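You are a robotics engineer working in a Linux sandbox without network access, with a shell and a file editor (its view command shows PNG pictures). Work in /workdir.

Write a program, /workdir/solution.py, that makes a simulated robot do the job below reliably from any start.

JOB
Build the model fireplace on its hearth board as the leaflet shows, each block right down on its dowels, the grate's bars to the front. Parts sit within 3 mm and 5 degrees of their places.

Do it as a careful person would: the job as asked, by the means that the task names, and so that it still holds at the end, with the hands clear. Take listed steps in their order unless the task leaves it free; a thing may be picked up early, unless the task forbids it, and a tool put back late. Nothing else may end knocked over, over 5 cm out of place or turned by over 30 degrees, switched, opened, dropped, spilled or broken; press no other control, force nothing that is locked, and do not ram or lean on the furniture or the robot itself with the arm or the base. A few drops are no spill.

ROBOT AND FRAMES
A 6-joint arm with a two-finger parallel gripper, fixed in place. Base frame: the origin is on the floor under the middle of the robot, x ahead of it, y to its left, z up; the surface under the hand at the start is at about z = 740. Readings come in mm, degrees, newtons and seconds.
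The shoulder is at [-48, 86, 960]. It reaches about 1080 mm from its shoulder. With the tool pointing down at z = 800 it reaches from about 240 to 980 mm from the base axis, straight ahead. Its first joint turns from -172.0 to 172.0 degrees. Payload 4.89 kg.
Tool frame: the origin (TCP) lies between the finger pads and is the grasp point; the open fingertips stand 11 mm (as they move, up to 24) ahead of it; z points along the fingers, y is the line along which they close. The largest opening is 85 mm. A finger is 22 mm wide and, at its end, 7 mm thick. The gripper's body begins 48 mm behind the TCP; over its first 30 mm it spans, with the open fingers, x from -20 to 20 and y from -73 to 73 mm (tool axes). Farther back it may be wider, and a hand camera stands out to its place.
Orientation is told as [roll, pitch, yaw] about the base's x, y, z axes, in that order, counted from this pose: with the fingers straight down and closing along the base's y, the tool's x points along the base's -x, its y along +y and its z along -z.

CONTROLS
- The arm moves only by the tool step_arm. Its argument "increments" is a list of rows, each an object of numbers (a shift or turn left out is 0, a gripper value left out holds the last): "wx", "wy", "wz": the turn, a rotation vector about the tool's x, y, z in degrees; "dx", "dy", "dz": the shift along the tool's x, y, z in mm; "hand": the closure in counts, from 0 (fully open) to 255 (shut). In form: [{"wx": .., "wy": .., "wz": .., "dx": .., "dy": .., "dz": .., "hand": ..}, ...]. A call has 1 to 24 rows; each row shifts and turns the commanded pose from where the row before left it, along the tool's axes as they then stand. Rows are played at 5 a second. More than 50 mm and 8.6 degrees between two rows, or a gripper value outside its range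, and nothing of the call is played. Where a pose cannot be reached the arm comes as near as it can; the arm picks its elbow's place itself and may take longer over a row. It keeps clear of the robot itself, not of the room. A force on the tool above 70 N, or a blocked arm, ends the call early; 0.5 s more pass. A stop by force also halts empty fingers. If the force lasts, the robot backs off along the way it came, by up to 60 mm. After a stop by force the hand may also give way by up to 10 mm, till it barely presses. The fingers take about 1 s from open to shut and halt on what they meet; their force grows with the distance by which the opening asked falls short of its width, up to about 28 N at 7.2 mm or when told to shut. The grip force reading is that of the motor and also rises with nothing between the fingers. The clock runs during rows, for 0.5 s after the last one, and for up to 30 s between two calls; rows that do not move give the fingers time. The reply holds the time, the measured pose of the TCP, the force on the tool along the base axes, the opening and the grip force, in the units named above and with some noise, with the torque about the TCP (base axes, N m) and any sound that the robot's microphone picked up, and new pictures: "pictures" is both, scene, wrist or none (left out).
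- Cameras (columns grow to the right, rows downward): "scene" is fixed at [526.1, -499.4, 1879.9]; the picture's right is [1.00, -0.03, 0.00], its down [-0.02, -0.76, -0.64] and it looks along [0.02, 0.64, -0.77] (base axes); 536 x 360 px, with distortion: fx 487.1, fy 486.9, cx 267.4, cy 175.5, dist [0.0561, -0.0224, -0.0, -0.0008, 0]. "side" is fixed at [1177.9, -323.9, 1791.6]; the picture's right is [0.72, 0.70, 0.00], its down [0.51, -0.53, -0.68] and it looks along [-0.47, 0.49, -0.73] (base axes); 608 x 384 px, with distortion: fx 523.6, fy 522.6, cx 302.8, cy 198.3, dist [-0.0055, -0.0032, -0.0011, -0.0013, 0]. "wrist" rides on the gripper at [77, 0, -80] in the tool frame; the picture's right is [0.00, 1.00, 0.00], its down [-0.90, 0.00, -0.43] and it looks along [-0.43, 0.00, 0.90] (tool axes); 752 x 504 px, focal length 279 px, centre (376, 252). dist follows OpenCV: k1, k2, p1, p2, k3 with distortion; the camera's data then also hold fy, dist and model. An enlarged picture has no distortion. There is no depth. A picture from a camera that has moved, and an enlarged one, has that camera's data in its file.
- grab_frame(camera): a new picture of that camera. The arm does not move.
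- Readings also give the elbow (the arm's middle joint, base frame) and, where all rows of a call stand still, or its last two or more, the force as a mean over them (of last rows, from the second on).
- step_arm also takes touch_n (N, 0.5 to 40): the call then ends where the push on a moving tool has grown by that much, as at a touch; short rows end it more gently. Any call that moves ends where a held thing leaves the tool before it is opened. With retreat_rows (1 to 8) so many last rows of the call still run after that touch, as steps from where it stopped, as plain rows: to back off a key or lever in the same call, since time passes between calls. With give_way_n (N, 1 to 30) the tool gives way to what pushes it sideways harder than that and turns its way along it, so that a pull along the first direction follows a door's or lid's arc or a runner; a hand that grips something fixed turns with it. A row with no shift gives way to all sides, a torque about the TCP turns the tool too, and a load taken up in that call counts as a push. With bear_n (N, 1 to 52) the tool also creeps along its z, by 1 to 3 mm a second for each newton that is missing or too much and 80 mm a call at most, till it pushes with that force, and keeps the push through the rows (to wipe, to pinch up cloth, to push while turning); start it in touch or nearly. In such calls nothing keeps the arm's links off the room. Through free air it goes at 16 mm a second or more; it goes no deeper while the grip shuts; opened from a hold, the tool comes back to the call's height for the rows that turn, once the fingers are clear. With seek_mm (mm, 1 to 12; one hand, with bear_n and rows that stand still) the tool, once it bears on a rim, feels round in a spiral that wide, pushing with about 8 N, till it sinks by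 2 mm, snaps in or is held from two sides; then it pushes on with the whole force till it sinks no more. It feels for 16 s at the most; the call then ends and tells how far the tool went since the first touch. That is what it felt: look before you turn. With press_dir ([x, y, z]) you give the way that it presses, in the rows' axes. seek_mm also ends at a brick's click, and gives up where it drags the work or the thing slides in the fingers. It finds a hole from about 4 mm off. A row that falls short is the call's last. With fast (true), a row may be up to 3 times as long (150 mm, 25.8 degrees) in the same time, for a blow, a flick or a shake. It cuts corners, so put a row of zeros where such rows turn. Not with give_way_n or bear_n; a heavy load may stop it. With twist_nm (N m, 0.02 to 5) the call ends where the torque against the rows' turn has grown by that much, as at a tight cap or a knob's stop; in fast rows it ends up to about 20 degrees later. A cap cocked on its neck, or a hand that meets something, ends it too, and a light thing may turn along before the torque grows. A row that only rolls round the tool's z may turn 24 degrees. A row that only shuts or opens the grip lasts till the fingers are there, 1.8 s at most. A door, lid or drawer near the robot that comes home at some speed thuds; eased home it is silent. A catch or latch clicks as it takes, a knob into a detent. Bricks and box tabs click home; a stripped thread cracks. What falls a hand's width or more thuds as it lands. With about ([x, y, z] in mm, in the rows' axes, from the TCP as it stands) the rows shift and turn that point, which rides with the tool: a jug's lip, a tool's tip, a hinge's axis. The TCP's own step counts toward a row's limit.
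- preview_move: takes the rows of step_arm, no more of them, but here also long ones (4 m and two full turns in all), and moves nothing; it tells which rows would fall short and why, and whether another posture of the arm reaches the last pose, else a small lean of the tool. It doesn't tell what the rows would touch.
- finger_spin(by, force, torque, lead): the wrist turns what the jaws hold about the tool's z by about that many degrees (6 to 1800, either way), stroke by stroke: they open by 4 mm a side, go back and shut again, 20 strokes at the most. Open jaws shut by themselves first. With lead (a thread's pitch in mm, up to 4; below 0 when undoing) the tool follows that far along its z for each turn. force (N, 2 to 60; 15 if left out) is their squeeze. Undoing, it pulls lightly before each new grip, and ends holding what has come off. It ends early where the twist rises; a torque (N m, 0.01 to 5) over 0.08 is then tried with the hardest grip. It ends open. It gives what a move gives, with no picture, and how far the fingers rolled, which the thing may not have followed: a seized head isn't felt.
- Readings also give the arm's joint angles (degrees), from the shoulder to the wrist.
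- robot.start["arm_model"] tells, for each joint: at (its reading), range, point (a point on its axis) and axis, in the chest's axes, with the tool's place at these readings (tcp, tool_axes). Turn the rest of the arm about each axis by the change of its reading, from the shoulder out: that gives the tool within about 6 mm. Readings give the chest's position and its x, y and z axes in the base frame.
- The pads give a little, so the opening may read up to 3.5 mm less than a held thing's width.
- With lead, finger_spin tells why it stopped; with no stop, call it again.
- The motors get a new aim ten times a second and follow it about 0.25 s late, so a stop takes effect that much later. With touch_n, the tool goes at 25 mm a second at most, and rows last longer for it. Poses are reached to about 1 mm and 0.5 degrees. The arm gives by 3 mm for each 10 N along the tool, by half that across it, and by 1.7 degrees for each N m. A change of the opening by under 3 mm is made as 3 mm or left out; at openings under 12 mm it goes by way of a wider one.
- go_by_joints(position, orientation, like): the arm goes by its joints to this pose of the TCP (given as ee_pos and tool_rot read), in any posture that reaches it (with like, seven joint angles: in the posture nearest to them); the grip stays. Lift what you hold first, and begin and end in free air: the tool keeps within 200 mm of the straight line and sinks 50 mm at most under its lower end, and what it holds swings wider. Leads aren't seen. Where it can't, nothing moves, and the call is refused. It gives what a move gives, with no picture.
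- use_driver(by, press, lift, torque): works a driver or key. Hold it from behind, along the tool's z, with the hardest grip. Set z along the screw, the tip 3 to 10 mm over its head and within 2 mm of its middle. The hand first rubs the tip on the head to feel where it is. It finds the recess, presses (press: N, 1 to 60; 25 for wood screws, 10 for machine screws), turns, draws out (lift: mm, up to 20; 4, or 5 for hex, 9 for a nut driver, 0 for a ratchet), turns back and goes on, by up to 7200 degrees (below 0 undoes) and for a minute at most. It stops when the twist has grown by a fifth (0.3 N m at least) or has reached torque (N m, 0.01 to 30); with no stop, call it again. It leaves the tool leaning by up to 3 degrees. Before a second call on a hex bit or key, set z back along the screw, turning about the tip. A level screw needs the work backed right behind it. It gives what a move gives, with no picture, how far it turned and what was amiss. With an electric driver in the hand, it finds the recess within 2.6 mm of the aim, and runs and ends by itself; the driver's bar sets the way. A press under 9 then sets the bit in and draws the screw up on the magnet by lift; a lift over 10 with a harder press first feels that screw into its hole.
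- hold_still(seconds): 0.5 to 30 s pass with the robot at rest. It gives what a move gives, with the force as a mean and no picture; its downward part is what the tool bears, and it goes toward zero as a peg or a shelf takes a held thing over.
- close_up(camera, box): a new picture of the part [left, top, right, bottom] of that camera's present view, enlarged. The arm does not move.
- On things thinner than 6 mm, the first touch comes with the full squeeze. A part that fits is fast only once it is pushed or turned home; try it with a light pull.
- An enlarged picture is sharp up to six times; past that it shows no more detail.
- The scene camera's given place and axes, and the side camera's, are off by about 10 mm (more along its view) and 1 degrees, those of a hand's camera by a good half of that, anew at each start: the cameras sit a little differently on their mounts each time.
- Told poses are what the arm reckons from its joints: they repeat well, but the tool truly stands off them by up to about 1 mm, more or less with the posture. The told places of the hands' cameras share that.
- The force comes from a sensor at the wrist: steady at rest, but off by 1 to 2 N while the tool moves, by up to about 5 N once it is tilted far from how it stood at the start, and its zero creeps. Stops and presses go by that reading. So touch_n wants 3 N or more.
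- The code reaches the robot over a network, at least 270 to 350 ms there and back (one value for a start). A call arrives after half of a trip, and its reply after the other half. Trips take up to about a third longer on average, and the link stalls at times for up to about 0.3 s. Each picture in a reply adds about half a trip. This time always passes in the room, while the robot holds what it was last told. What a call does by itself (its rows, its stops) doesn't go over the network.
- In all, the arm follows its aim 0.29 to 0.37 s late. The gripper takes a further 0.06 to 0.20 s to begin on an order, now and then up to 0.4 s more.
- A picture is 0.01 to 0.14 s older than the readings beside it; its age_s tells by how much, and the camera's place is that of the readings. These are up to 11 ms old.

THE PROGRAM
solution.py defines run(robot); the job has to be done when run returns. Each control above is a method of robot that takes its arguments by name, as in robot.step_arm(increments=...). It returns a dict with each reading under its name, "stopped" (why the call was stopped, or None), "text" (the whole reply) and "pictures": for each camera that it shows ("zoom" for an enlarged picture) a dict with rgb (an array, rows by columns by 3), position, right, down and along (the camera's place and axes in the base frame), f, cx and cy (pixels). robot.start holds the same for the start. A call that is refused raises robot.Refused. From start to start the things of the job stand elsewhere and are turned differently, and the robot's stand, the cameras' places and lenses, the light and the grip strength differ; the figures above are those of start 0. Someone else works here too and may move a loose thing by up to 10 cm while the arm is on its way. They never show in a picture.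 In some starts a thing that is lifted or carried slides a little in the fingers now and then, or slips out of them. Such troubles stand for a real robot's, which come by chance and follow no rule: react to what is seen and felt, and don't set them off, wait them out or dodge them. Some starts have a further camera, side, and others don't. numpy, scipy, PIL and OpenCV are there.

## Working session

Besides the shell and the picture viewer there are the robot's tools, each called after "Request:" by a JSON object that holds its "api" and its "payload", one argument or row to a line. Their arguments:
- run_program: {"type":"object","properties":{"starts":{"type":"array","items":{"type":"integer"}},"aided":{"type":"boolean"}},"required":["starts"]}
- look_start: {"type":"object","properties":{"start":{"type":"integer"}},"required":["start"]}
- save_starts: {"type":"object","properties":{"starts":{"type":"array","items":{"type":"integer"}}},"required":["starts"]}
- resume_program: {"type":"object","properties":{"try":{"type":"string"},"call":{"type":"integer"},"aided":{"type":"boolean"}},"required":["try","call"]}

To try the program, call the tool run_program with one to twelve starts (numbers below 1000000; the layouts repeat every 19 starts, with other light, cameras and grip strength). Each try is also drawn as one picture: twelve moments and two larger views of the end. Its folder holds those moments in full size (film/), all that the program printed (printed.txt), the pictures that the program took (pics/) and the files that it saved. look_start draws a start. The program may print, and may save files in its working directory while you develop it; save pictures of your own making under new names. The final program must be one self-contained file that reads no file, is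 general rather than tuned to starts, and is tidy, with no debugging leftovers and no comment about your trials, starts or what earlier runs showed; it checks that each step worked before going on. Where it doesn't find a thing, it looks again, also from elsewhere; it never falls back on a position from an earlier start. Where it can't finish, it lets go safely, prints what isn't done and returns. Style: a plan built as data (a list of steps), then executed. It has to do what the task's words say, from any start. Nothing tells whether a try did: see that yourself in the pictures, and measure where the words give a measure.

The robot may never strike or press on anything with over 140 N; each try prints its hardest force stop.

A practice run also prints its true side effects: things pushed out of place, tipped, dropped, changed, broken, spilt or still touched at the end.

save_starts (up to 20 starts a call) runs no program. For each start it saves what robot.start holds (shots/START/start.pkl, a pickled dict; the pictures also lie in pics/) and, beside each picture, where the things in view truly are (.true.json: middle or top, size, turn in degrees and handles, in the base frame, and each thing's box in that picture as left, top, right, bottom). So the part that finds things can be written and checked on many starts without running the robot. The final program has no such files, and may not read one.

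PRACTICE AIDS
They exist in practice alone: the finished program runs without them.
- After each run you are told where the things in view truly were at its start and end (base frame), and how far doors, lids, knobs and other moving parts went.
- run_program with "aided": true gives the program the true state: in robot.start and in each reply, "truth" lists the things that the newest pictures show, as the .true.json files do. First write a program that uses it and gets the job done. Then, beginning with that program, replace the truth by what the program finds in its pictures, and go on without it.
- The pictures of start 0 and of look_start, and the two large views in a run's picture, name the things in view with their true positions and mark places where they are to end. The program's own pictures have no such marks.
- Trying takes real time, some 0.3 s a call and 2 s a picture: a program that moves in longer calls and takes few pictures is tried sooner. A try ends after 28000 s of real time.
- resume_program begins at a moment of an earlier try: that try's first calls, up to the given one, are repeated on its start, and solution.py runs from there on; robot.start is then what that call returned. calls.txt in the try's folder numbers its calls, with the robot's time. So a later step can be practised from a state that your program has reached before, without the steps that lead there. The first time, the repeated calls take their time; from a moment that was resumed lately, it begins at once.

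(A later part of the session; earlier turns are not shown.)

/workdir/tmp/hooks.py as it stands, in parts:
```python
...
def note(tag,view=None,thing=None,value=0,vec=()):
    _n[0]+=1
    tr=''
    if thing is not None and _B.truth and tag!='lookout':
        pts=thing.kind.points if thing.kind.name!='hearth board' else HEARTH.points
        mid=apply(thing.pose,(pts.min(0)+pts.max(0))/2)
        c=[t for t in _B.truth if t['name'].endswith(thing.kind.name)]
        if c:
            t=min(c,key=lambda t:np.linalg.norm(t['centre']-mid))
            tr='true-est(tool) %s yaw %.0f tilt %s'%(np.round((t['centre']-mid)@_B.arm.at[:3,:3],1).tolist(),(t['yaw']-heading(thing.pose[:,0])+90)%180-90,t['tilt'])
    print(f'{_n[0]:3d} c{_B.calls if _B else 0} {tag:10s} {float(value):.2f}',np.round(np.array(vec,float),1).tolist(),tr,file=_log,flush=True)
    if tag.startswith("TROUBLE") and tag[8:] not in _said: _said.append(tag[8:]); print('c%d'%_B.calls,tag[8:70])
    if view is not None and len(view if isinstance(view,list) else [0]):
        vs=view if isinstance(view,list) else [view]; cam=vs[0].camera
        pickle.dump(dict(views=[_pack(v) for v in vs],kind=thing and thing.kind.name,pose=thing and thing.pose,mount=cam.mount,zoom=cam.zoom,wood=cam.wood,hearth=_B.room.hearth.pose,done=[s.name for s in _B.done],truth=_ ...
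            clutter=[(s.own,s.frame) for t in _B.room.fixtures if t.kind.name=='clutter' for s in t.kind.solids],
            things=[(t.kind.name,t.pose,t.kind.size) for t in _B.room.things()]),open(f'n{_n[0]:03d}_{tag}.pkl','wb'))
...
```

Request:
{"api": "run_program", "payload": {
  "starts": [424,425,426,427,428,429,430,413,418,420],
  "aided": true
}}

```text
start 424: the program ran to its end; ended at 714 s after 296 calls; force stops 0; side effects: none; picture: runs/047_start424/film.png
truly, at the start (base frame, mm): hearth board middle [520.0, 302.0, 762.0], turned -43.0 degrees; log rack middle [401.0, 512.0, 751.0], turned 67.0 degrees; brick pier middle [286.0, 326.0, 782.0], turned -105.0 degrees; log rack middle [390.0, 244.0, 751.0], turned 150.0 degrees; brick pier middle [472.0, 144.0, 782.0], turned -39.0 degrees; fire grate middle [347.0, 381.0, 750.0], turned -84.0 degrees; chimney breast middle [661.0, 132.0, 779.0], turned -47.0 degrees; brick wall panel middle [430.0, 640.0, 779.0], turned -73.0 degrees; brick lintel middle [743.0, -102.0, 751.0], turned -86.0 degrees; wide chimney block middle [305.0, 463.0, 771.0], turned 67.0 degrees; slim chimney block middle [836.0, 7.0, 772.0], turned -139.0 degrees; chimney coping middle [178.0, 455.0, 749.0], turned 6.0 degrees; chimney pot middle [533.0, 47.0, 751.0], turned 59.0 degrees
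truly, at the end (base frame, mm): hearth board middle [520.0, 302.0, 762.0], turned -43.0 degrees; log rack middle [401.0, 512.0, 751.0], turned 67.0 degrees; brick pier middle [591.0, 267.0, 819.0], turned -43.0 degrees; log rack middle [390.0, 244.0, 751.0], turned 150.0 degrees; brick pier middle [480.0, 371.0, 819.0], turned -43.0 degrees; fire grate middle [347.0, 381.0, 750.0], turned -84.0 degrees; chimney breast middle [661.0, 132.0, 779.0], turned -47.0 degrees; brick wall panel middle [430.0, 640.0, 779.0], turned -73.0 degrees; brick lintel middle [535.0, 319.0, 866.0], turned -43.0 degrees; wide chimney block middle [535.0, 319.0, 901.0], turned 137.0 degrees; slim chimney block middle [535.0, 319.0, 957.0], turned 138.0 degrees; chimney coping middle [535.0, 320.0, 991.0], turned -41.0 degrees; chimney pot middle [533.0, 47.0, 751.0], turned 59.0 degrees; leaflet middle [706.0, 375.0, 885.0], turned -43.0 degrees
truly, parts that move: door lever turns from 0 (shut) to 40 (open) degrees: -0 at the start, -0 to -0 on the way, -0 at the end
empty widths 76 0.0 0.0
CAPPED, done 6
calls 296 t 713.9 real 846

start 425: the program ran to its end; ended at 1102 s after 369 calls; force stops 0; side effects: none; picture: runs/047_start425/film.png
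truly, at the start (base frame, mm): hearth board middle [755.0, 382.0, 762.0], turned -48.0 degrees; log rack middle [734.0, 221.0, 751.0], turned -107.0 degrees; brick pier middle [477.0, 680.0, 782.0], turned 144.0 degrees; log rack middle [639.0, 224.0, 751.0], turned -153.0 degrees; brick pier middle [882.0, 142.0, 782.0], turned -169.0 degrees; fire grate middle [418.0, 492.0, 750.0], turned -77.0 degrees; chimney breast middle [769.0, 150.0, 779.0], turned 47.0 degrees; brick wall panel middle [631.0, 689.0, 779.0], turned -18.0 degrees; brick lintel middle [1063.0, 196.0, 751.0], turned 41.0 degrees; wide chimney block middle [532.0, 566.0, 771.0], turned -96.0 degrees; slim chimney block middle [943.0, 48.0, 772.0], turned 37.0 degrees; chimney coping middle [376.0, 698.0, 749.0], turned -103.0 degrees; chimney pot middle [1082.0, 5.0, 751.0], turned 140.0 degrees; door lever middle [47.0, 573.0, 1021.0], turned to -0.0 degrees (shut 0.0, open 40.0)
truly, at the end (base frame, mm): hearth board middle [755.0, 382.0, 762.0], turned -48.0 degrees; log rack middle [734.0, 221.0, 751.0], turned -107.0 degrees; brick pier middle [722.0, 454.0, 819.0], turned 132.0 degrees; log rack middle [639.0, 224.0, 751.0], turned -153.0 degrees; brick pier middle [823.0, 340.0, 819.0], turned 131.0 degrees; fire grate middle [418.0, 492.0, 750.0], turned -77.0 degrees; chimney breast middle [769.0, 150.0, 779.0], turned 47.0 degrees; brick wall panel middle [631.0, 689.0, 779.0], turned -18.0 degrees; brick lintel middle [772.0, 397.0, 866.0], turned -48.0 degrees; wide chimney block middle [570.0, 562.0, 771.0], turned 145.0 degrees; slim chimney block middle [943.0, 48.0, 772.0], turned 37.0 degrees; chimney coping middle [376.0, 698.0, 749.0], turned -103.0 degrees; chimney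 pot middle [1082.0, 5.0, 751.0], turned 140.0 degrees
truly, parts that move: door lever turns from 0 (shut) to 40 (open) degrees: -0 at the start, -0 to -0 on the way, -0 at the end
c167 stopped in row 4: the held thing left the tool; the commanded 
c289 the fingers met something on their way to the wide chimney blo
c351 stopped in row 24: the held thing left the tool; the commanded
empty widths 133 0.0 0.0
CAPPED, done 3
calls 370 t 1101.6 real 1385

start 426: the program ran to its end; ended at 1079 s after 415 calls; force stops 0; side effects: none; picture: runs/047_start426/film.png
truly, at the start (base frame, mm): hearth board middle [648.0, 234.0, 762.0], turned -63.0 degrees; log rack middle [300.0, 530.0, 751.0], turned 123.0 degrees; brick pier middle [482.0, 187.0, 782.0], turned 59.0 degrees; log rack middle [964.0, -79.0, 751.0], turned 102.0 degrees; brick pier middle [758.0, -82.0, 782.0], turned -24.0 degrees; fire grate middle [375.0, 464.0, 750.0], turned -94.0 degrees; chimney breast middle [819.0, 85.0, 779.0], turned 47.0 degrees; brick wall panel middle [510.0, 540.0, 779.0], turned -63.0 degrees; brick lintel middle [953.0, 110.0, 751.0], turned -29.0 degrees; wide chimney block middle [491.0, 402.0, 771.0], turned -133.0 degrees; slim chimney block middle [846.0, 0.0, 772.0], turned 37.0 degrees; chimney coping middle [286.0, 417.0, 749.0], turned -88.0 degrees; chimney pot middle [889.0, -57.0, 751.0], turned -94.0 degrees
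truly, at the end (base frame, mm): hearth board middle [648.0, 234.0, 762.0], turned -63.0 degrees; brick pier middle [634.0, 312.0, 819.0], turned 117.0 degrees; log rack middle [964.0, -79.0, 751.0], turned 102.0 degrees; brick pier middle [703.0, 177.0, 819.0], turned -63.0 degrees; chimney breast middle [819.0, 85.0, 779.0], turned 47.0 degrees; brick wall panel middle [510.0, 540.0, 779.0], turned -63.0 degrees; brick lintel middle [669.0, 245.0, 866.0], turned -63.0 degrees; wide chimney block middle [669.0, 245.0, 901.0], turned -63.0 degrees; slim chimney block middle [869.0, 16.0, 772.0], turned 37.0 degrees; chimney coping middle [286.0, 417.0, 749.0], turned -88.0 degrees; chimney pot middle [889.0, -57.0, 751.0], turned -94.0 degrees; masking tape middle [1117.0, 14.0, 752.0], turned -135.0 degrees
truly, parts that move: door lever turns from 0 (shut) to 40 (open) degrees: -0 at the start, -0 to -0 on the way, -0 at the end
c46 stopped in row 4: the held thing left the tool; the commanded 
c122 a pose is out of reach
c123 there is no free way for the hand
c128 stopped in row 24: the force on the tool changed by as much as
c133 stopped in row 1: the force on the tool changed by as much as 
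c397 stopped in row 3: the held thing left the tool; the commanded 
empty widths 119 0.0 0.0
CAPPED, done 4
calls 416 t 1077.9 real 1382

start 427: the program ran to its end; ended at 950 s after 351 calls; force stops 0; side effects: none; picture: runs/047_start427/film.png
truly, at the start (base frame, mm): hearth board middle [547.0, 394.0, 762.0], turned -46.0 degrees; log rack middle [375.0, 522.0, 751.0], turned -45.0 degrees; brick pier middle [480.0, 682.0, 782.0], turned -116.0 degrees; log rack middle [712.0, 150.0, 751.0], turned -164.0 degrees; brick pier middle [858.0, 268.0, 782.0], turned -158.0 degrees; fire grate middle [289.0, 425.0, 750.0], turned 60.0 degrees; chimney breast middle [524.0, 229.0, 779.0], turned -144.0 degrees; brick wall panel middle [510.0, 744.0, 779.0], turned -48.0 degrees; brick lintel middle [810.0, 191.0, 751.0], turned -32.0 degrees; wide chimney block middle [357.0, 598.0, 771.0], turned -26.0 degrees; slim chimney block middle [649.0, 220.0, 772.0], turned -163.0 degrees; chimney coping middle [351.0, 389.0, 749.0], turned -96.0 degrees; chimney pot middle [794.0, 47.0, 751.0], turned -21.0 degrees; leaflet middle [687.0, 503.0, 885.0], turned -43.0 degrees
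truly, at the end (base frame, mm): hearth board middle [548.0, 394.0, 762.0], turned -46.0 degrees; log rack middle [375.0, 522.0, 751.0], turned -45.0 degrees; brick pier middle [617.0, 354.0, 819.0], turned -46.0 degrees; log rack middle [712.0, 150.0, 751.0], turned -164.0 degrees; brick pier middle [511.0, 464.0, 819.0], turned 134.0 degrees; fire grate middle [289.0, 425.0, 750.0], turned 60.0 degrees; chimney breast middle [524.0, 229.0, 779.0], turned -144.0 degrees; brick wall panel middle [510.0, 744.0, 779.0], turned -48.0 degrees; brick lintel middle [564.0, 409.0, 866.0], turned -46.0 degrees; wide chimney block middle [564.0, 409.0, 901.0], turned -46.0 degrees; slim chimney block middle [564.0, 409.0, 957.0], turned 134.0 degrees; chimney coping middle [564.0, 409.0, 991.0], turned -46.0 degrees; chimney pot middle [794.0, 47.0, 751.0], turned -21.0 degrees; leaflet middle [687.0, 503.0, 885.0], turned -43.0 degrees
truly, parts that move: door lever turns from 0 (shut) to 40 (open) degrees: -0 at the start, -0 to -0 on the way, -0 at the end
empty widths 118 0.0 0.0
CAPPED, done 6
calls 351 t 949.4 real 1233

start 428: the program ran to its end; ended at 1095 s after 419 calls; force stops 0; side effects: fp coping is still touched; picture: runs/047_start428/film.png
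truly, at the start (base frame, mm): hearth board middle [552.0, 299.0, 762.0], turned -47.0 degrees; log rack middle [169.0, 469.0, 751.0], turned -57.0 degrees; brick pier middle [452.0, 223.0, 782.0], turned 167.0 degrees; log rack middle [866.0, 126.0, 751.0], turned 113.0 degrees; brick pier middle [848.0, -27.0, 782.0], turned 64.0 degrees; fire grate middle [435.0, 438.0, 750.0], turned 35.0 degrees; chimney breast middle [776.0, 191.0, 779.0], turned 56.0 degrees; brick wall panel middle [392.0, 602.0, 779.0], turned -35.0 degrees; brick lintel middle [903.0, 233.0, 751.0], turned -48.0 degrees; wide chimney block middle [380.0, 395.0, 771.0], turned -51.0 degrees; slim chimney block middle [778.0, 84.0, 772.0], turned -158.0 degrees; chimney coping middle [304.0, 565.0, 749.0], turned 160.0 degrees; chimney pot middle [624.0, 21.0, 751.0], turned -162.0 degrees; leaflet middle [686.0, 473.0, 885.0], turned -45.0 degrees
truly, at the end (base frame, mm): hearth board middle [552.0, 300.0, 762.0], turned -47.0 degrees; log rack middle [169.0, 469.0, 751.0], turned -57.0 degrees; brick pier middle [517.0, 371.0, 819.0], turned 133.0 degrees; log rack middle [866.0, 126.0, 751.0], turned 113.0 degrees; brick pier middle [621.0, 260.0, 819.0], turned 133.0 degrees; fire grate middle [435.0, 438.0, 750.0], turned 35.0 degrees; chimney breast middle [776.0, 191.0, 779.0], turned 56.0 degrees; brick wall panel middle [392.0, 602.0, 779.0], turned -35.0 degrees; brick lintel middle [568.0, 315.0, 866.0], turned -47.0 degrees; wide chimney block middle [568.0, 315.0, 901.0], turned -47.0 degrees; slim chimney block middle [569.0, 315.0, 957.0], turned 133.0 degrees; chimney coping middle [568.0, 315.0, 993.0], turned 133.0 degrees; chimney pot middle [624.0, 21.0, 751.0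], turned -162.0 degrees; leaflet middle [686.0, 473.0, 885.0], turned -45.0 degrees
empty widths 115 0.0 0.0
CAPPED, done 5
calls 420 t 1095.1 real 1381

start 429: the program ran to its end; ended at 1111 s after 382 calls; force stops 0; side effects: fp coping is still touched; picture: runs/047_start429/film.png
truly, at the start (base frame, mm): hearth board middle [620.0, 259.0, 762.0], turned 141.0 degrees; log rack middle [480.0, 214.0, 751.0], turned 161.0 degrees; brick pier middle [438.0, 559.0, 782.0], turned 142.0 degrees; log rack middle [665.0, 53.0, 751.0], turned -22.0 degrees; brick pier middle [834.0, -94.0, 782.0], turned 18.0 degrees; fire grate middle [439.0, 278.0, 750.0], turned 42.0 degrees; chimney breast middle [519.0, 138.0, 779.0], turned 113.0 degrees; brick wall panel middle [521.0, 477.0, 779.0], turned -40.0 degrees; brick lintel middle [1013.0, 80.0, 751.0], turned -137.0 degrees; wide chimney block middle [445.0, 452.0, 771.0], turned -39.0 degrees; slim chimney block middle [886.0, 57.0, 772.0], turned 87.0 degrees; chimney coping middle [535.0, 567.0, 749.0], turned -105.0 degrees; chimney pot middle [833.0, 167.0, 751.0], turned 166.0 degrees
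truly, at the end (base frame, mm): hearth board middle [620.0, 259.0, 762.0], turned 141.0 degrees; log rack middle [480.0, 214.0, 751.0], turned 161.0 degrees; brick pier middle [665.0, 193.0, 819.0], turned 141.0 degrees; log rack middle [665.0, 53.0, 751.0], turned -22.0 degrees; brick pier middle [547.0, 289.0, 819.0], turned -39.0 degrees; fire grate middle [439.0, 278.0, 750.0], turned 42.0 degrees; chimney breast middle [519.0, 138.0, 779.0], turned 113.0 degrees; brick wall panel middle [521.0, 477.0, 779.0], turned -40.0 degrees; brick lintel middle [606.0, 240.0, 866.0], turned 141.0 degrees; wide chimney block middle [607.0, 240.0, 901.0], turned -39.0 degrees; slim chimney block middle [607.0, 240.0, 957.0], turned 141.0 degrees; chimney coping middle [607.0, 240.0, 991.0], turned -38.0 degrees; chimney pot middle [833.0, 167.0, 751.0], turned 166.0 degrees; leaflet middle [802.0, 351.0, 885.0], turned -43.0 degrees
truly, parts that move: door lever turns from 0 (shut) to 40 (open) degrees: -0 at the start, -0 to -0 on the way, -0 at the end
c245 a wide chimney block is not in sight
empty widths 129 0.0 0.0
CAPPED, done 5
calls 383 t 1110.2 real 1381

start 430: the program ran to its end; ended at 934 s after 365 calls; force stops 0; side effects: none; picture: runs/047_start430/film.png
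truly, at the start (base frame, mm): hearth board middle [593.0, 303.0, 762.0], turned 148.0 degrees; log rack middle [275.0, 597.0, 751.0], turned 110.0 degrees; brick pier middle [381.0, 382.0, 782.0], turned -142.0 degrees; log rack middle [750.0, 190.0, 751.0], turned -133.0 degrees; brick pier middle [778.0, 124.0, 782.0], turned -142.0 degrees; fire grate middle [380.0, 305.0, 750.0], turned -137.0 degrees; chimney breast middle [857.0, 160.0, 779.0], turned 22.0 degrees; brick wall panel middle [442.0, 570.0, 779.0], turned -39.0 degrees; brick lintel middle [949.0, 98.0, 751.0], turned -126.0 degrees; wide chimney block middle [364.0, 493.0, 771.0], turned -10.0 degrees; slim chimney block middle [715.0, 102.0, 772.0], turned -68.0 degrees; chimney coping middle [272.0, 467.0, 749.0], turned -63.0 degrees; chimney pot middle [486.0, 156.0, 751.0], turned -144.0 degrees; leaflet middle [734.0, 423.0, 885.0], turned -45.0 degrees
truly, at the end (base frame, mm): hearth board middle [593.0, 303.0, 762.0], turned 148.0 degrees; log rack middle [275.0, 597.0, 751.0], turned 110.0 degrees; brick pier middle [517.0, 325.0, 819.0], turned 148.0 degrees; log rack middle [750.0, 190.0, 751.0], turned -133.0 degrees; brick pier middle [646.0, 244.0, 819.0], turned 148.0 degrees; fire grate middle [380.0, 305.0, 750.0], turned -137.0 degrees; chimney breast middle [857.0, 160.0, 779.0], turned 22.0 degrees; brick wall panel middle [442.0, 570.0, 779.0], turned -39.0 degrees; brick lintel middle [582.0, 284.0, 866.0], turned 148.0 degrees; wide chimney block middle [582.0, 284.0, 901.0], turned -32.0 degrees; slim chimney block middle [582.0, 284.0, 957.0], turned -32.0 degrees; chimney coping middle [582.0, 285.0, 991.0], turned -33.0 degrees; chimney pot middle [486.0,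 156.0, 751.0], turned -144.0 degrees; leaflet middle [734.0, 423.0, 885.0], turned -45.0 degrees
truly, parts that move: door lever turns from 0 (shut) to 40 (open) degrees: -0 at the start, -0 to -0 on the way, -0 at the end
c244 stopped in row 3: the held thing left the tool; the commanded 
empty widths 110 0.0 0.0
CAPPED, done 6
calls 365 t 934.2 real 1202

start 413: the program ran to its end; ended at 1049 s after 419 calls; force stops 0; side effects: none; picture: runs/047_start413/film.png
truly, at the start (base frame, mm): hearth board middle [668.0, 230.0, 762.0], turned -69.0 degrees; log rack middle [487.0, 430.0, 751.0], turned 127.0 degrees; brick pier middle [382.0, 410.0, 782.0], turned -9.0 degrees; log rack middle [510.0, 170.0, 751.0], turned -163.0 degrees; brick pier middle [856.0, -76.0, 782.0], turned 101.0 degrees; fire grate middle [412.0, 310.0, 750.0], turned -179.0 degrees; chimney breast middle [756.0, 3.0, 779.0], turned -162.0 degrees; brick wall panel middle [541.0, 484.0, 779.0], turned -71.0 degrees; brick lintel middle [1020.0, 121.0, 751.0], turned 56.0 degrees; wide chimney block middle [628.0, 536.0, 771.0], turned 118.0 degrees; slim chimney block middle [905.0, -17.0, 772.0], turned 21.0 degrees; chimney coping middle [275.0, 478.0, 749.0], turned 4.0 degrees; chimney pot middle [911.0, -171.0, 751.0], turned -103.0 degrees; door lever middle [12.0, 467.0, 1021.0], turned to -0.0 degrees (shut 0.0, open 40.0); glue bottle middle [467.0, 750.0, 827.0], turned -35.0 degrees
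truly, at the end (base frame, mm): hearth board middle [668.0, 230.0, 762.0], turned -69.0 degrees; log rack middle [487.0, 430.0, 751.0], turned 127.0 degrees; brick pier middle [716.0, 167.0, 819.0], turned -69.0 degrees; log rack middle [510.0, 170.0, 751.0], turned -163.0 degrees; brick pier middle [662.0, 309.0, 819.0], turned 110.0 degrees; fire grate middle [412.0, 310.0, 750.0], turned -179.0 degrees; chimney breast middle [756.0, 3.0, 779.0], turned -162.0 degrees; brick wall panel middle [541.0, 484.0, 779.0], turned -71.0 degrees; brick lintel middle [689.0, 238.0, 866.0], turned 111.0 degrees; wide chimney block middle [689.0, 238.0, 901.0], turned 111.0 degrees; slim chimney block middle [689.0, 238.0, 957.0], turned 111.0 degrees; chimney coping middle [689.0, 237.0, 991.0], turned -69.0 degrees; chimney pot middle [911.0, -171.0, 751.0], turned -103.0 degrees; leaflet middle [837.0, 351.0, 885.0], turned -43.0 degrees
truly, parts that move: door lever turns from 0 (shut) to 40 (open) degrees: -0 at the start, -0 to -0 on the way, -0 at the end
c109 the lintel is no longer where it was
empty widths 110 0.0 0.0
CAPPED, done 6
calls 419 t 1048.6 real 1294

start 418: the program ran to its end; ended at 1017 s after 405 calls; force stops 0; side effects: none; picture: runs/047_start418/film.png
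truly, at the start (base frame, mm): hearth board middle [591.0, 389.0, 762.0], turned -44.0 degrees; log rack middle [330.0, 663.0, 751.0], turned 171.0 degrees; brick pier middle [273.0, 636.0, 782.0], turned 40.0 degrees; log rack middle [420.0, 360.0, 751.0], turned -128.0 degrees; brick pier middle [862.0, 95.0, 782.0], turned 170.0 degrees; fire grate middle [247.0, 515.0, 750.0], turned -63.0 degrees; chimney breast middle [763.0, 281.0, 779.0], turned 107.0 degrees; brick wall panel middle [440.0, 720.0, 779.0], turned -37.0 degrees; brick lintel middle [921.0, 257.0, 751.0], turned 1.0 degrees; wide chimney block middle [371.0, 580.0, 771.0], turned 170.0 degrees; slim chimney block middle [739.0, 173.0, 772.0], turned -69.0 degrees; chimney coping middle [465.0, 534.0, 749.0], turned -44.0 degrees; chimney pot middle [539.0, 200.0, 751.0], turned 52.0 degrees; leaflet middle [682.0, 543.0, 885.0], turned -47.0 degrees
truly, at the end (base frame, mm): hearth board middle [591.0, 390.0, 762.0], turned -44.0 degrees; log rack middle [330.0, 663.0, 751.0], turned 171.0 degrees; brick pier middle [552.0, 459.0, 819.0], turned -44.0 degrees; log rack middle [420.0, 360.0, 751.0], turned -128.0 degrees; brick pier middle [661.0, 353.0, 819.0], turned 136.0 degrees; fire grate middle [247.0, 515.0, 750.0], turned -63.0 degrees; chimney breast middle [763.0, 281.0, 779.0], turned 107.0 degrees; brick wall panel middle [440.0, 720.0, 779.0], turned -37.0 degrees; brick lintel middle [606.0, 406.0, 866.0], turned -44.0 degrees; wide chimney block middle [606.0, 406.0, 901.0], turned 136.0 degrees; slim chimney block middle [606.0, 406.0, 957.0], turned -44.0 degrees; chimney coping middle [606.0, 406.0, 991.0], turned -44.0 degrees; chimney pot middle [539.0, 200.0, 751.0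], turned 52.0 degrees; leaflet middle [682.0, 543.0, 885.0], turned -47.0 degrees
truly, parts that move: door lever turns from 0 (shut) to 40 (open) degrees: -0 at the start, -0 to -0 on the way, -0 at the end
c46 stopped in row 4: the held thing left the tool; the commanded 
empty widths 118 0.0 0.0
CAPPED, done 6
calls 405 t 1017.0 real 1271

start 420: the program ran to its end; ended at 664 s after 277 calls; force stops 0; side effects: none; picture: runs/047_start420/film.png
truly, at the start (base frame, mm): hearth board middle [590.0, 239.0, 762.0], turned -44.0 degrees; log rack middle [558.0, 101.0, 751.0], turned -21.0 degrees; brick pier middle [385.0, 256.0, 782.0], turned -54.0 degrees; log rack middle [674.0, -92.0, 751.0], turned -131.0 degrees; brick pier middle [808.0, -203.0, 782.0], turned 59.0 degrees; fire grate middle [300.0, 360.0, 750.0], turned -50.0 degrees; chimney breast middle [704.0, -8.0, 779.0], turned -122.0 degrees; brick wall panel middle [463.0, 546.0, 779.0], turned -46.0 degrees; brick lintel middle [940.0, 70.0, 751.0], turned -169.0 degrees; wide chimney block middle [364.0, 490.0, 771.0], turned 125.0 degrees; slim chimney block middle [800.0, 9.0, 772.0], turned 21.0 degrees; chimney coping middle [224.0, 412.0, 749.0], turned 133.0 degrees; chimney pot middle [752.0, -111.0, 751.0], turned 114.0 degrees; leaflet middle [737.0, 357.0, 885.0], turned -47.0 degrees; glue bottle middle [360.0, 714.0, 827.0], turned -35.0 degrees
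truly, at the end (base frame, mm): hearth board middle [590.0, 239.0, 762.0], turned -44.0 degrees; log rack middle [558.0, 101.0, 751.0], turned -21.0 degrees; brick pier middle [551.0, 308.0, 819.0], turned -44.0 degrees; log rack middle [674.0, -92.0, 751.0], turned -131.0 degrees; brick pier middle [660.0, 202.0, 819.0], turned 136.0 degrees; fire grate middle [300.0, 360.0, 750.0], turned -50.0 degrees; chimney breast middle [704.0, -8.0, 779.0], turned -122.0 degrees; brick wall panel middle [463.0, 546.0, 779.0], turned -46.0 degrees; brick lintel middle [606.0, 255.0, 866.0], turned 136.0 degrees; wide chimney block middle [606.0, 255.0, 901.0], turned 136.0 degrees; slim chimney block middle [606.0, 255.0, 957.0], turned -44.0 degrees; chimney coping middle [607.0, 255.0, 991.0], turned 136.0 degrees; chimney pot middle [752.0, -111.0, 751.0], turned 114.0 degrees; leaflet middle [737.0, 357.0, 885.0], turned -47.0 degrees
truly, parts that move: door lever turns from 0 (shut) to 40 (open) degrees: -0 at the start, -0 to -0 on the way, -0 at the end
empty widths 80 0.0 0.0
CAPPED, done 6
calls 277 t 664.0 real 792
```

```bash
cd /workdir; for d in runs/047_start*; do echo "== $d"; grep -h "WRONGGRIP\|DOWELGRIP\|LEAVE\|LEFTAT\|TROUBLE\|stop c\|==" $d/log.txt | grep -v "TROUBLE fall" | sed -e 's/true-est(tool)//' -e 's/\(== [a-z ]* [01].00\).*, \(.*, .*, .*\)\]/\1 \2/' | cut -c1-125; done
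```

```text
== runs/047_start413
  4 c36 == left pier 1.00 0.0, 0.0, 10.0 
 19 c71 == right pier 1.00 0.0, 0.0, 10.0 
 32 c105 == lintel  1.00 0.0, 0.0, 10.0 
 34 c109 TROUBLE the lintel is no longer where it was 0.00 [] 
 36 c127 == lintel  1.00 0.0, 0.0, 10.0 
 48 c159 == wide chimney block 1.00 0.0, 0.0, 10.0 
 52 c180 DOWELGRIP wide chimney block row 9 of 16 4.80 [4.8] 
 54 c183 LEAVE      4.80 [-147.4, -11.5, 167.8]  [6.8, -0.2, 29.2] yaw 1 tilt 0
 55 c187 LEFTAT     4.80 [-147.1, -132.1, 0.3]  [6.7, 0.4, -0.7] yaw 1 tilt 0
 59 c217 == wide chimney block 1.00 -0.0, -0.0, 10.0 
 75 c250 == slim chimney block 1.00 0.0, 0.0, 10.0 
 79 c269 DOWELGRIP slim chimney block row 21 of 21 32.90 [32.9] 
 81 c272 LEAVE      32.90 [-14.3, 22.3, 263.2]  [0.4, 0.1, 31.6] yaw 0 tilt 1
    stop c275: stopped in row 5: the held thing left the tool; the commanded pose is now the measured one [158. 137.  39.]
 82 c276 LEFTAT     11.50 [157.8, 136.7, 31.5]  [-5.8, -82.1, 30.8] yaw 24 tilt 0
 86 c303 == slim chimney block 1.00 0.0, 0.0, 10.0 
 98 c331 == coping  1.00 0.0, 0.0, 10.0 
102 c350 DOWELGRIP chimney coping row 26 of 26 4.80 [4.8] 
104 c354 LEAVE      4.80 [0.9, 22.1, 280.1]  [-0.1, -0.6, 11.4] yaw 0 tilt 0
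105 c360 LEFTAT     4.80 [225.1, 135.3, -18.2]  [0.2, 0.4, -18.9] yaw 0 tilt 0
109 c385 == coping  1.00 0.0, 0.0, 10.0 
== runs/047_start418
  4 c36 == left pier 1.00 0.0, 0.0, 10.0 
    stop c46: stopped in row 4: the held thing left the tool; the commanded pose is now the measured one [401. -22.   0.]
  8 c46 TROUBLE stopped in row 4: the held thing left the tool; the commanded pose is now the measured one 0.00 [] 
 12 c70 == left pier 1.00 0.0, 0.0, 10.0 
 27 c105 == right pier 0.00 0.0, 10.0, 0.0 
 34 c122 == right pier 1.00 0.0, 0.0, 10.0 
 48 c159 == lintel  1.00 0.0, 0.0, 10.0 
 50 c161 TROUBLE something has been moved 0.00 [] 
 52 c178 == lintel  1.00 0.0, 0.0, 10.0 
 64 c212 == wide chimney block 1.00 0.0, 0.0, 10.0 
 78 c243 == slim chimney block 1.00 0.0, 0.0, 10.0 
 81 c252 WRONGGRIP  32.00 [] 
 86 c283 == slim chimney block 1.00 0.0, 0.0, 10.0 
102 c316 == coping  1.00 0.0, 0.0, 10.0 
106 c335 DOWELGRIP chimney coping row 16 of 16 5.00 [5.0] 
108 c338 LEAVE      5.00 [-0.1, 23.1, 280.6]  [-0.0, -0.3, 12.7] yaw 0 tilt 0
109 c344 LEFTAT     5.00 [-251.8, 6.3, -17.1]  [-0.4, 0.2, -18.0] yaw 0 tilt 0
113 c372 == coping  1.00 0.0, 0.0, 10.0 
== runs/047_start420
  4 c36 == left pier 1.00 0.0, 0.0, 10.0 
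 16 c68 == right pier 1.00 0.0, 0.0, 10.0 
 32 c103 == lintel  1.00 0.0, 0.0, 10.0 
 44 c135 == wide chimney block 1.00 0.0, 0.0, 10.0 
 48 c154 DOWELGRIP wide chimney block row 19 of 19 0.00 [0.0] 
 53 c183 == wide chimney block 1.00 0.0, 0.0, 10.0 
 65 c212 == slim chimney block 1.00 0.0, 0.0, 10.0 
 79 c243 == coping  1.00 0.0, 0.0, 10.0 
== runs/047_start424
  4 c36 == left pier 1.00 0.0, 0.0, 10.0 
 18 c70 == right pier 1.00 0.0, 0.0, 10.0 
 32 c105 == lintel  1.00 0.0, 0.0, 10.0 
 46 c141 == wide chimney block 1.00 0.0, 0.0, 10.0 
 61 c172 == slim chimney block 1.00 0.0, 0.0, 10.0 
 76 c204 == coping  1.00 0.0, 0.0, 10.0 
 80 c223 DOWELGRIP chimney coping row 23 of 24 4.80 [4.8] 
 82 c226 LEAVE      4.80 [-24.2, 20.7, 280.6]  [-0.2, 0.0, 13.2] yaw 0 tilt 0
 83 c232 LEFTAT     4.80 [-325.0, -36.8, -16.8]  [-0.0, 0.5, -16.2] yaw 0 tilt 0
 87 c261 == coping  1.00 0.0, 0.0, 10.0 
== runs/047_start425
  4 c36 == left pier 1.00 0.0, 0.0, 10.0 
 16 c70 == right pier 1.00 0.0, 0.0, 10.0 
 30 c106 == lintel  1.00 0.0, 0.0, 10.0 
 42 c139 == wide chimney block 1.00 0.0, 0.0, 10.0 
 44 c141 TROUBLE something has been moved 0.00 [] 
 46 c157 == wide chimney block 1.00 0.0, 0.0, 10.0 
    stop c167: stopped in row 4: the held thing left the tool; the commanded pose is now the measured one [-286.  -43.    0.]
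 50 c167 TROUBLE stopped in row 4: the held thing left the tool; the commanded pose is now the measured one 0.00 [] 
    stop c168: stopped in row 1: the held thing left the tool; the commanded pose is now the measured one [-286.  -43.   50.]
 54 c196 == wide chimney block 1.00 0.0, 0.0, 10.0 
 58 c216 DOWELGRIP wide chimney block row 19 of 19 0.00 [0.0] 
 63 c243 == wide chimney block 0.00 -10.0, -0.0, 0.0 
 72 c262 == wide chimney block 1.00 0.0, 0.0, 10.0 
 74 c265 TROUBLE something has been moved 0.00 [] 
 76 c282 == wide chimney block 1.00 0.0, 0.0, 10.0 
 79 c289 TROUBLE the fingers met something on their way to the wide chimney block 0.00 [] 
 88 c339 == wide chimney block 0.00 10.0, 0.0, 0.0 
    stop c351: stopped in row 24: the held thing left the tool; the commanded pose is now the measured one [-305.   -8.   72.
 92 c351 TROUBLE stopped in row 24: the held thing left the tool; the commanded pose is now the measured one 0.00 [] 
    stop c352: stopped in row 1: the held thing left the tool; the commanded pose is now the measured one [-265.  -22.   42.]
== runs/047_start426
  4 c36 == left pier 1.00 0.0, 0.0, 10.0 
    stop c46: stopped in row 4: the held thing left the tool; the commanded pose is now the measured one [332. -45.   0.]
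  8 c46 TROUBLE stopped in row 4: the held thing left the tool; the commanded pose is now the measured one 0.00 [] 
 12 c75 == left pier 1.00 0.0, 0.0, 10.0 
 26 c110 == right pier 0.00 -10.0, -0.0, 0.0 
 31 c122 TROUBLE a pose is out of reach 0.00 [] 
 32 c123 TROUBLE there is no free way for the hand 0.00 [] 
 33 c124 TROUBLE there is no free way for the hand 0.00 [] 
 35 c128 TROUBLE stopped in row 24: the force on the tool changed by as much as was asked; the commanded pose now lies on the
 37 c133 TROUBLE stopped in row 1: the force on the tool changed by as much as was asked; the commanded pose now lies on the 
 46 c172 == right pier 1.00 0.0, 0.0, 10.0 
 50 c191 DOWELGRIP brick pier row 1 of 17 4.90 [4.9] 
 52 c194 LEAVE      4.90 [-177.6, -163.6, 54.6]  [-0.3, 0.4, 26.4] yaw -0 tilt 1
 53 c199 LEFTAT     4.90 [-182.3, -163.3, -4.2]  [-0.6, -0.4, -3.4] yaw -0 tilt 0
 57 c225 == right pier 1.00 0.0, 0.0, 10.0 
 69 c259 == lintel  1.00 0.0, 0.0, 10.0 
 84 c296 == wide chimney block 1.00 0.0, 0.0, 10.0 
 88 c315 DOWELGRIP wide chimney block row 15 of 15 0.00 [0.0] 
 93 c343 == wide chimney block 1.00 0.0, 0.0, 10.0 
111 c379 == slim chimney block 1.00 0.0, 0.0, 10.0 
    stop c397: stopped in row 3: the held thing left the tool; the commanded pose is now the measured one [297.  84.  35.]
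115 c397 TROUBLE stopped in row 3: the held thing left the tool; the commanded pose is now the measured one 0.00 [] 
== runs/047_start427
  8 c53 == left pier 1.00 0.0, 0.0, 10.0 
 20 c86 == right pier 1.00 0.0, 0.0, 10.0 
 22 c88 TROUBLE something has been moved 0.00 [] 
 24 c104 == right pier 1.00 0.0, 0.0, 10.0 
 36 c138 == lintel  1.00 0.0, 0.0, 10.0 
 48 c170 == wide chimney block 1.00 0.0, 0.0, 10.0 
 50 c172 TROUBLE something has been moved 0.00 [] 
 52 c189 == wide chimney block 1.00 0.0, 0.0, 10.0 
 67 c220 == slim chimney block 1.00 0.0, 0.0, 10.0 
 71 c239 DOWELGRIP slim chimney block row 17 of 17 0.00 [0.0] 
 76 c266 == slim chimney block 1.00 0.0, 0.0, 10.0 
 91 c296 == coping  1.00 0.0, 0.0, 10.0 
 93 c299 TROUBLE something has been moved 0.00 [] 
 95 c315 == coping  1.00 0.0, 0.0, 10.0 
== runs/047_start428
  7 c52 == left pier 1.00 0.0, 0.0, 10.0 
 11 c72 DOWELGRIP brick pier row 3 of 9 4.80 [4.8] 
 13 c75 LEAVE      4.80 [-28.2, -89.5, 75.5]  [-0.1, 0.4, 28.0] yaw 2 tilt 0
 14 c80 LEFTAT     4.80 [213.0, -39.1, -2.2]  [0.5, -0.5, -1.7] yaw 3 tilt 0
 18 c110 == left pier 1.00 0.0, 0.0, 10.0 
 32 c144 == right pier 1.00 0.0, 0.0, 10.0 
 44 c176 == lintel  1.00 0.0, 0.0, 10.0 
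 48 c195 DOWELGRIP lintel row 20 of 20 0.00 [0.0] 
 53 c218 == lintel  1.00 0.0, 0.0, 10.0 
 69 c256 == wide chimney block 1.00 0.0, 0.0, 10.0 
 73 c275 DOWELGRIP wide chimney block row 13 of 13 4.80 [4.8] 
 75 c278 LEAVE      4.80 [14.1, 21.6, 202.9]  [-13.0, -0.4, 30.5] yaw 0 tilt 0
 76 c283 LEFTAT     4.80 [213.7, -38.5, -0.1]  [-13.8, 0.3, 0.5] yaw 0 tilt 0
 80 c311 == wide chimney block 1.00 0.0, 0.0, 10.0 
100 c348 == slim chimney block 1.00 0.0, 0.0, 10.0 
114 c377 == coping  1.00 0.0, 0.0, 10.0 
116 c379 TROUBLE something has been moved 0.00 [] 
118 c396 == coping  1.00 0.0, 0.0, 10.0 
== runs/047_start429
  4 c36 == left pier 1.00 0.0, 0.0, 10.0 
 16 c70 == right pier 1.00 0.0, 0.0, 10.0 
 31 c104 == lintel  1.00 0.0, 0.0, 10.0 
 46 c140 == wide chimney block 1.00 0.0, 0.0, 10.0 
 50 c159 DOWELGRIP wide chimney block row 8 of 16 0.00 [0.0] 
 62 c245 TROUBLE a wide chimney block is not in sight 0.00 [] 
 66 c273 == wide chimney block 1.00 0.0, 0.0, 10.0 
 83 c306 == slim chimney block 1.00 0.0, 0.0, 10.0 
 85 c308 TROUBLE something has been moved 0.00 [] 
 87 c324 == slim chimney block 1.00 0.0, 0.0, 10.0 
102 c356 == coping  1.00 0.0, 0.0, 10.0 
== runs/047_start430
  4 c36 == left pier 1.00 0.0, 0.0, 10.0 
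 16 c68 == right pier 1.00 0.0, 0.0, 10.0 
 19 c76 WRONGGRIP  52.90 [] 
 24 c107 == right pier 1.00 0.0, 0.0, 10.0 
 39 c142 == lintel  1.00 0.0, 0.0, 10.0 
 43 c161 DOWELGRIP lintel row 8 of 26 0.00 [0.0] 
 48 c188 == lintel  1.00 0.0, 0.0, 10.0 
 64 c226 == wide chimney block 1.00 0.0, 0.0, 10.0 
    stop c244: stopped in row 3: the held thing left the tool; the commanded pose is now the measured one [309. -34.  38.]
 68 c244 TROUBLE stopped in row 3: the held thing left the tool; the commanded pose is now the measured one 0.00 [] 
 72 c273 == wide chimney block 1.00 0.0, 0.0, 10.0 
 85 c302 == slim chimney block 1.00 0.0, 0.0, 10.0 
 98 c330 == coping  1.00 0.0, 0.0, 10.0 
```

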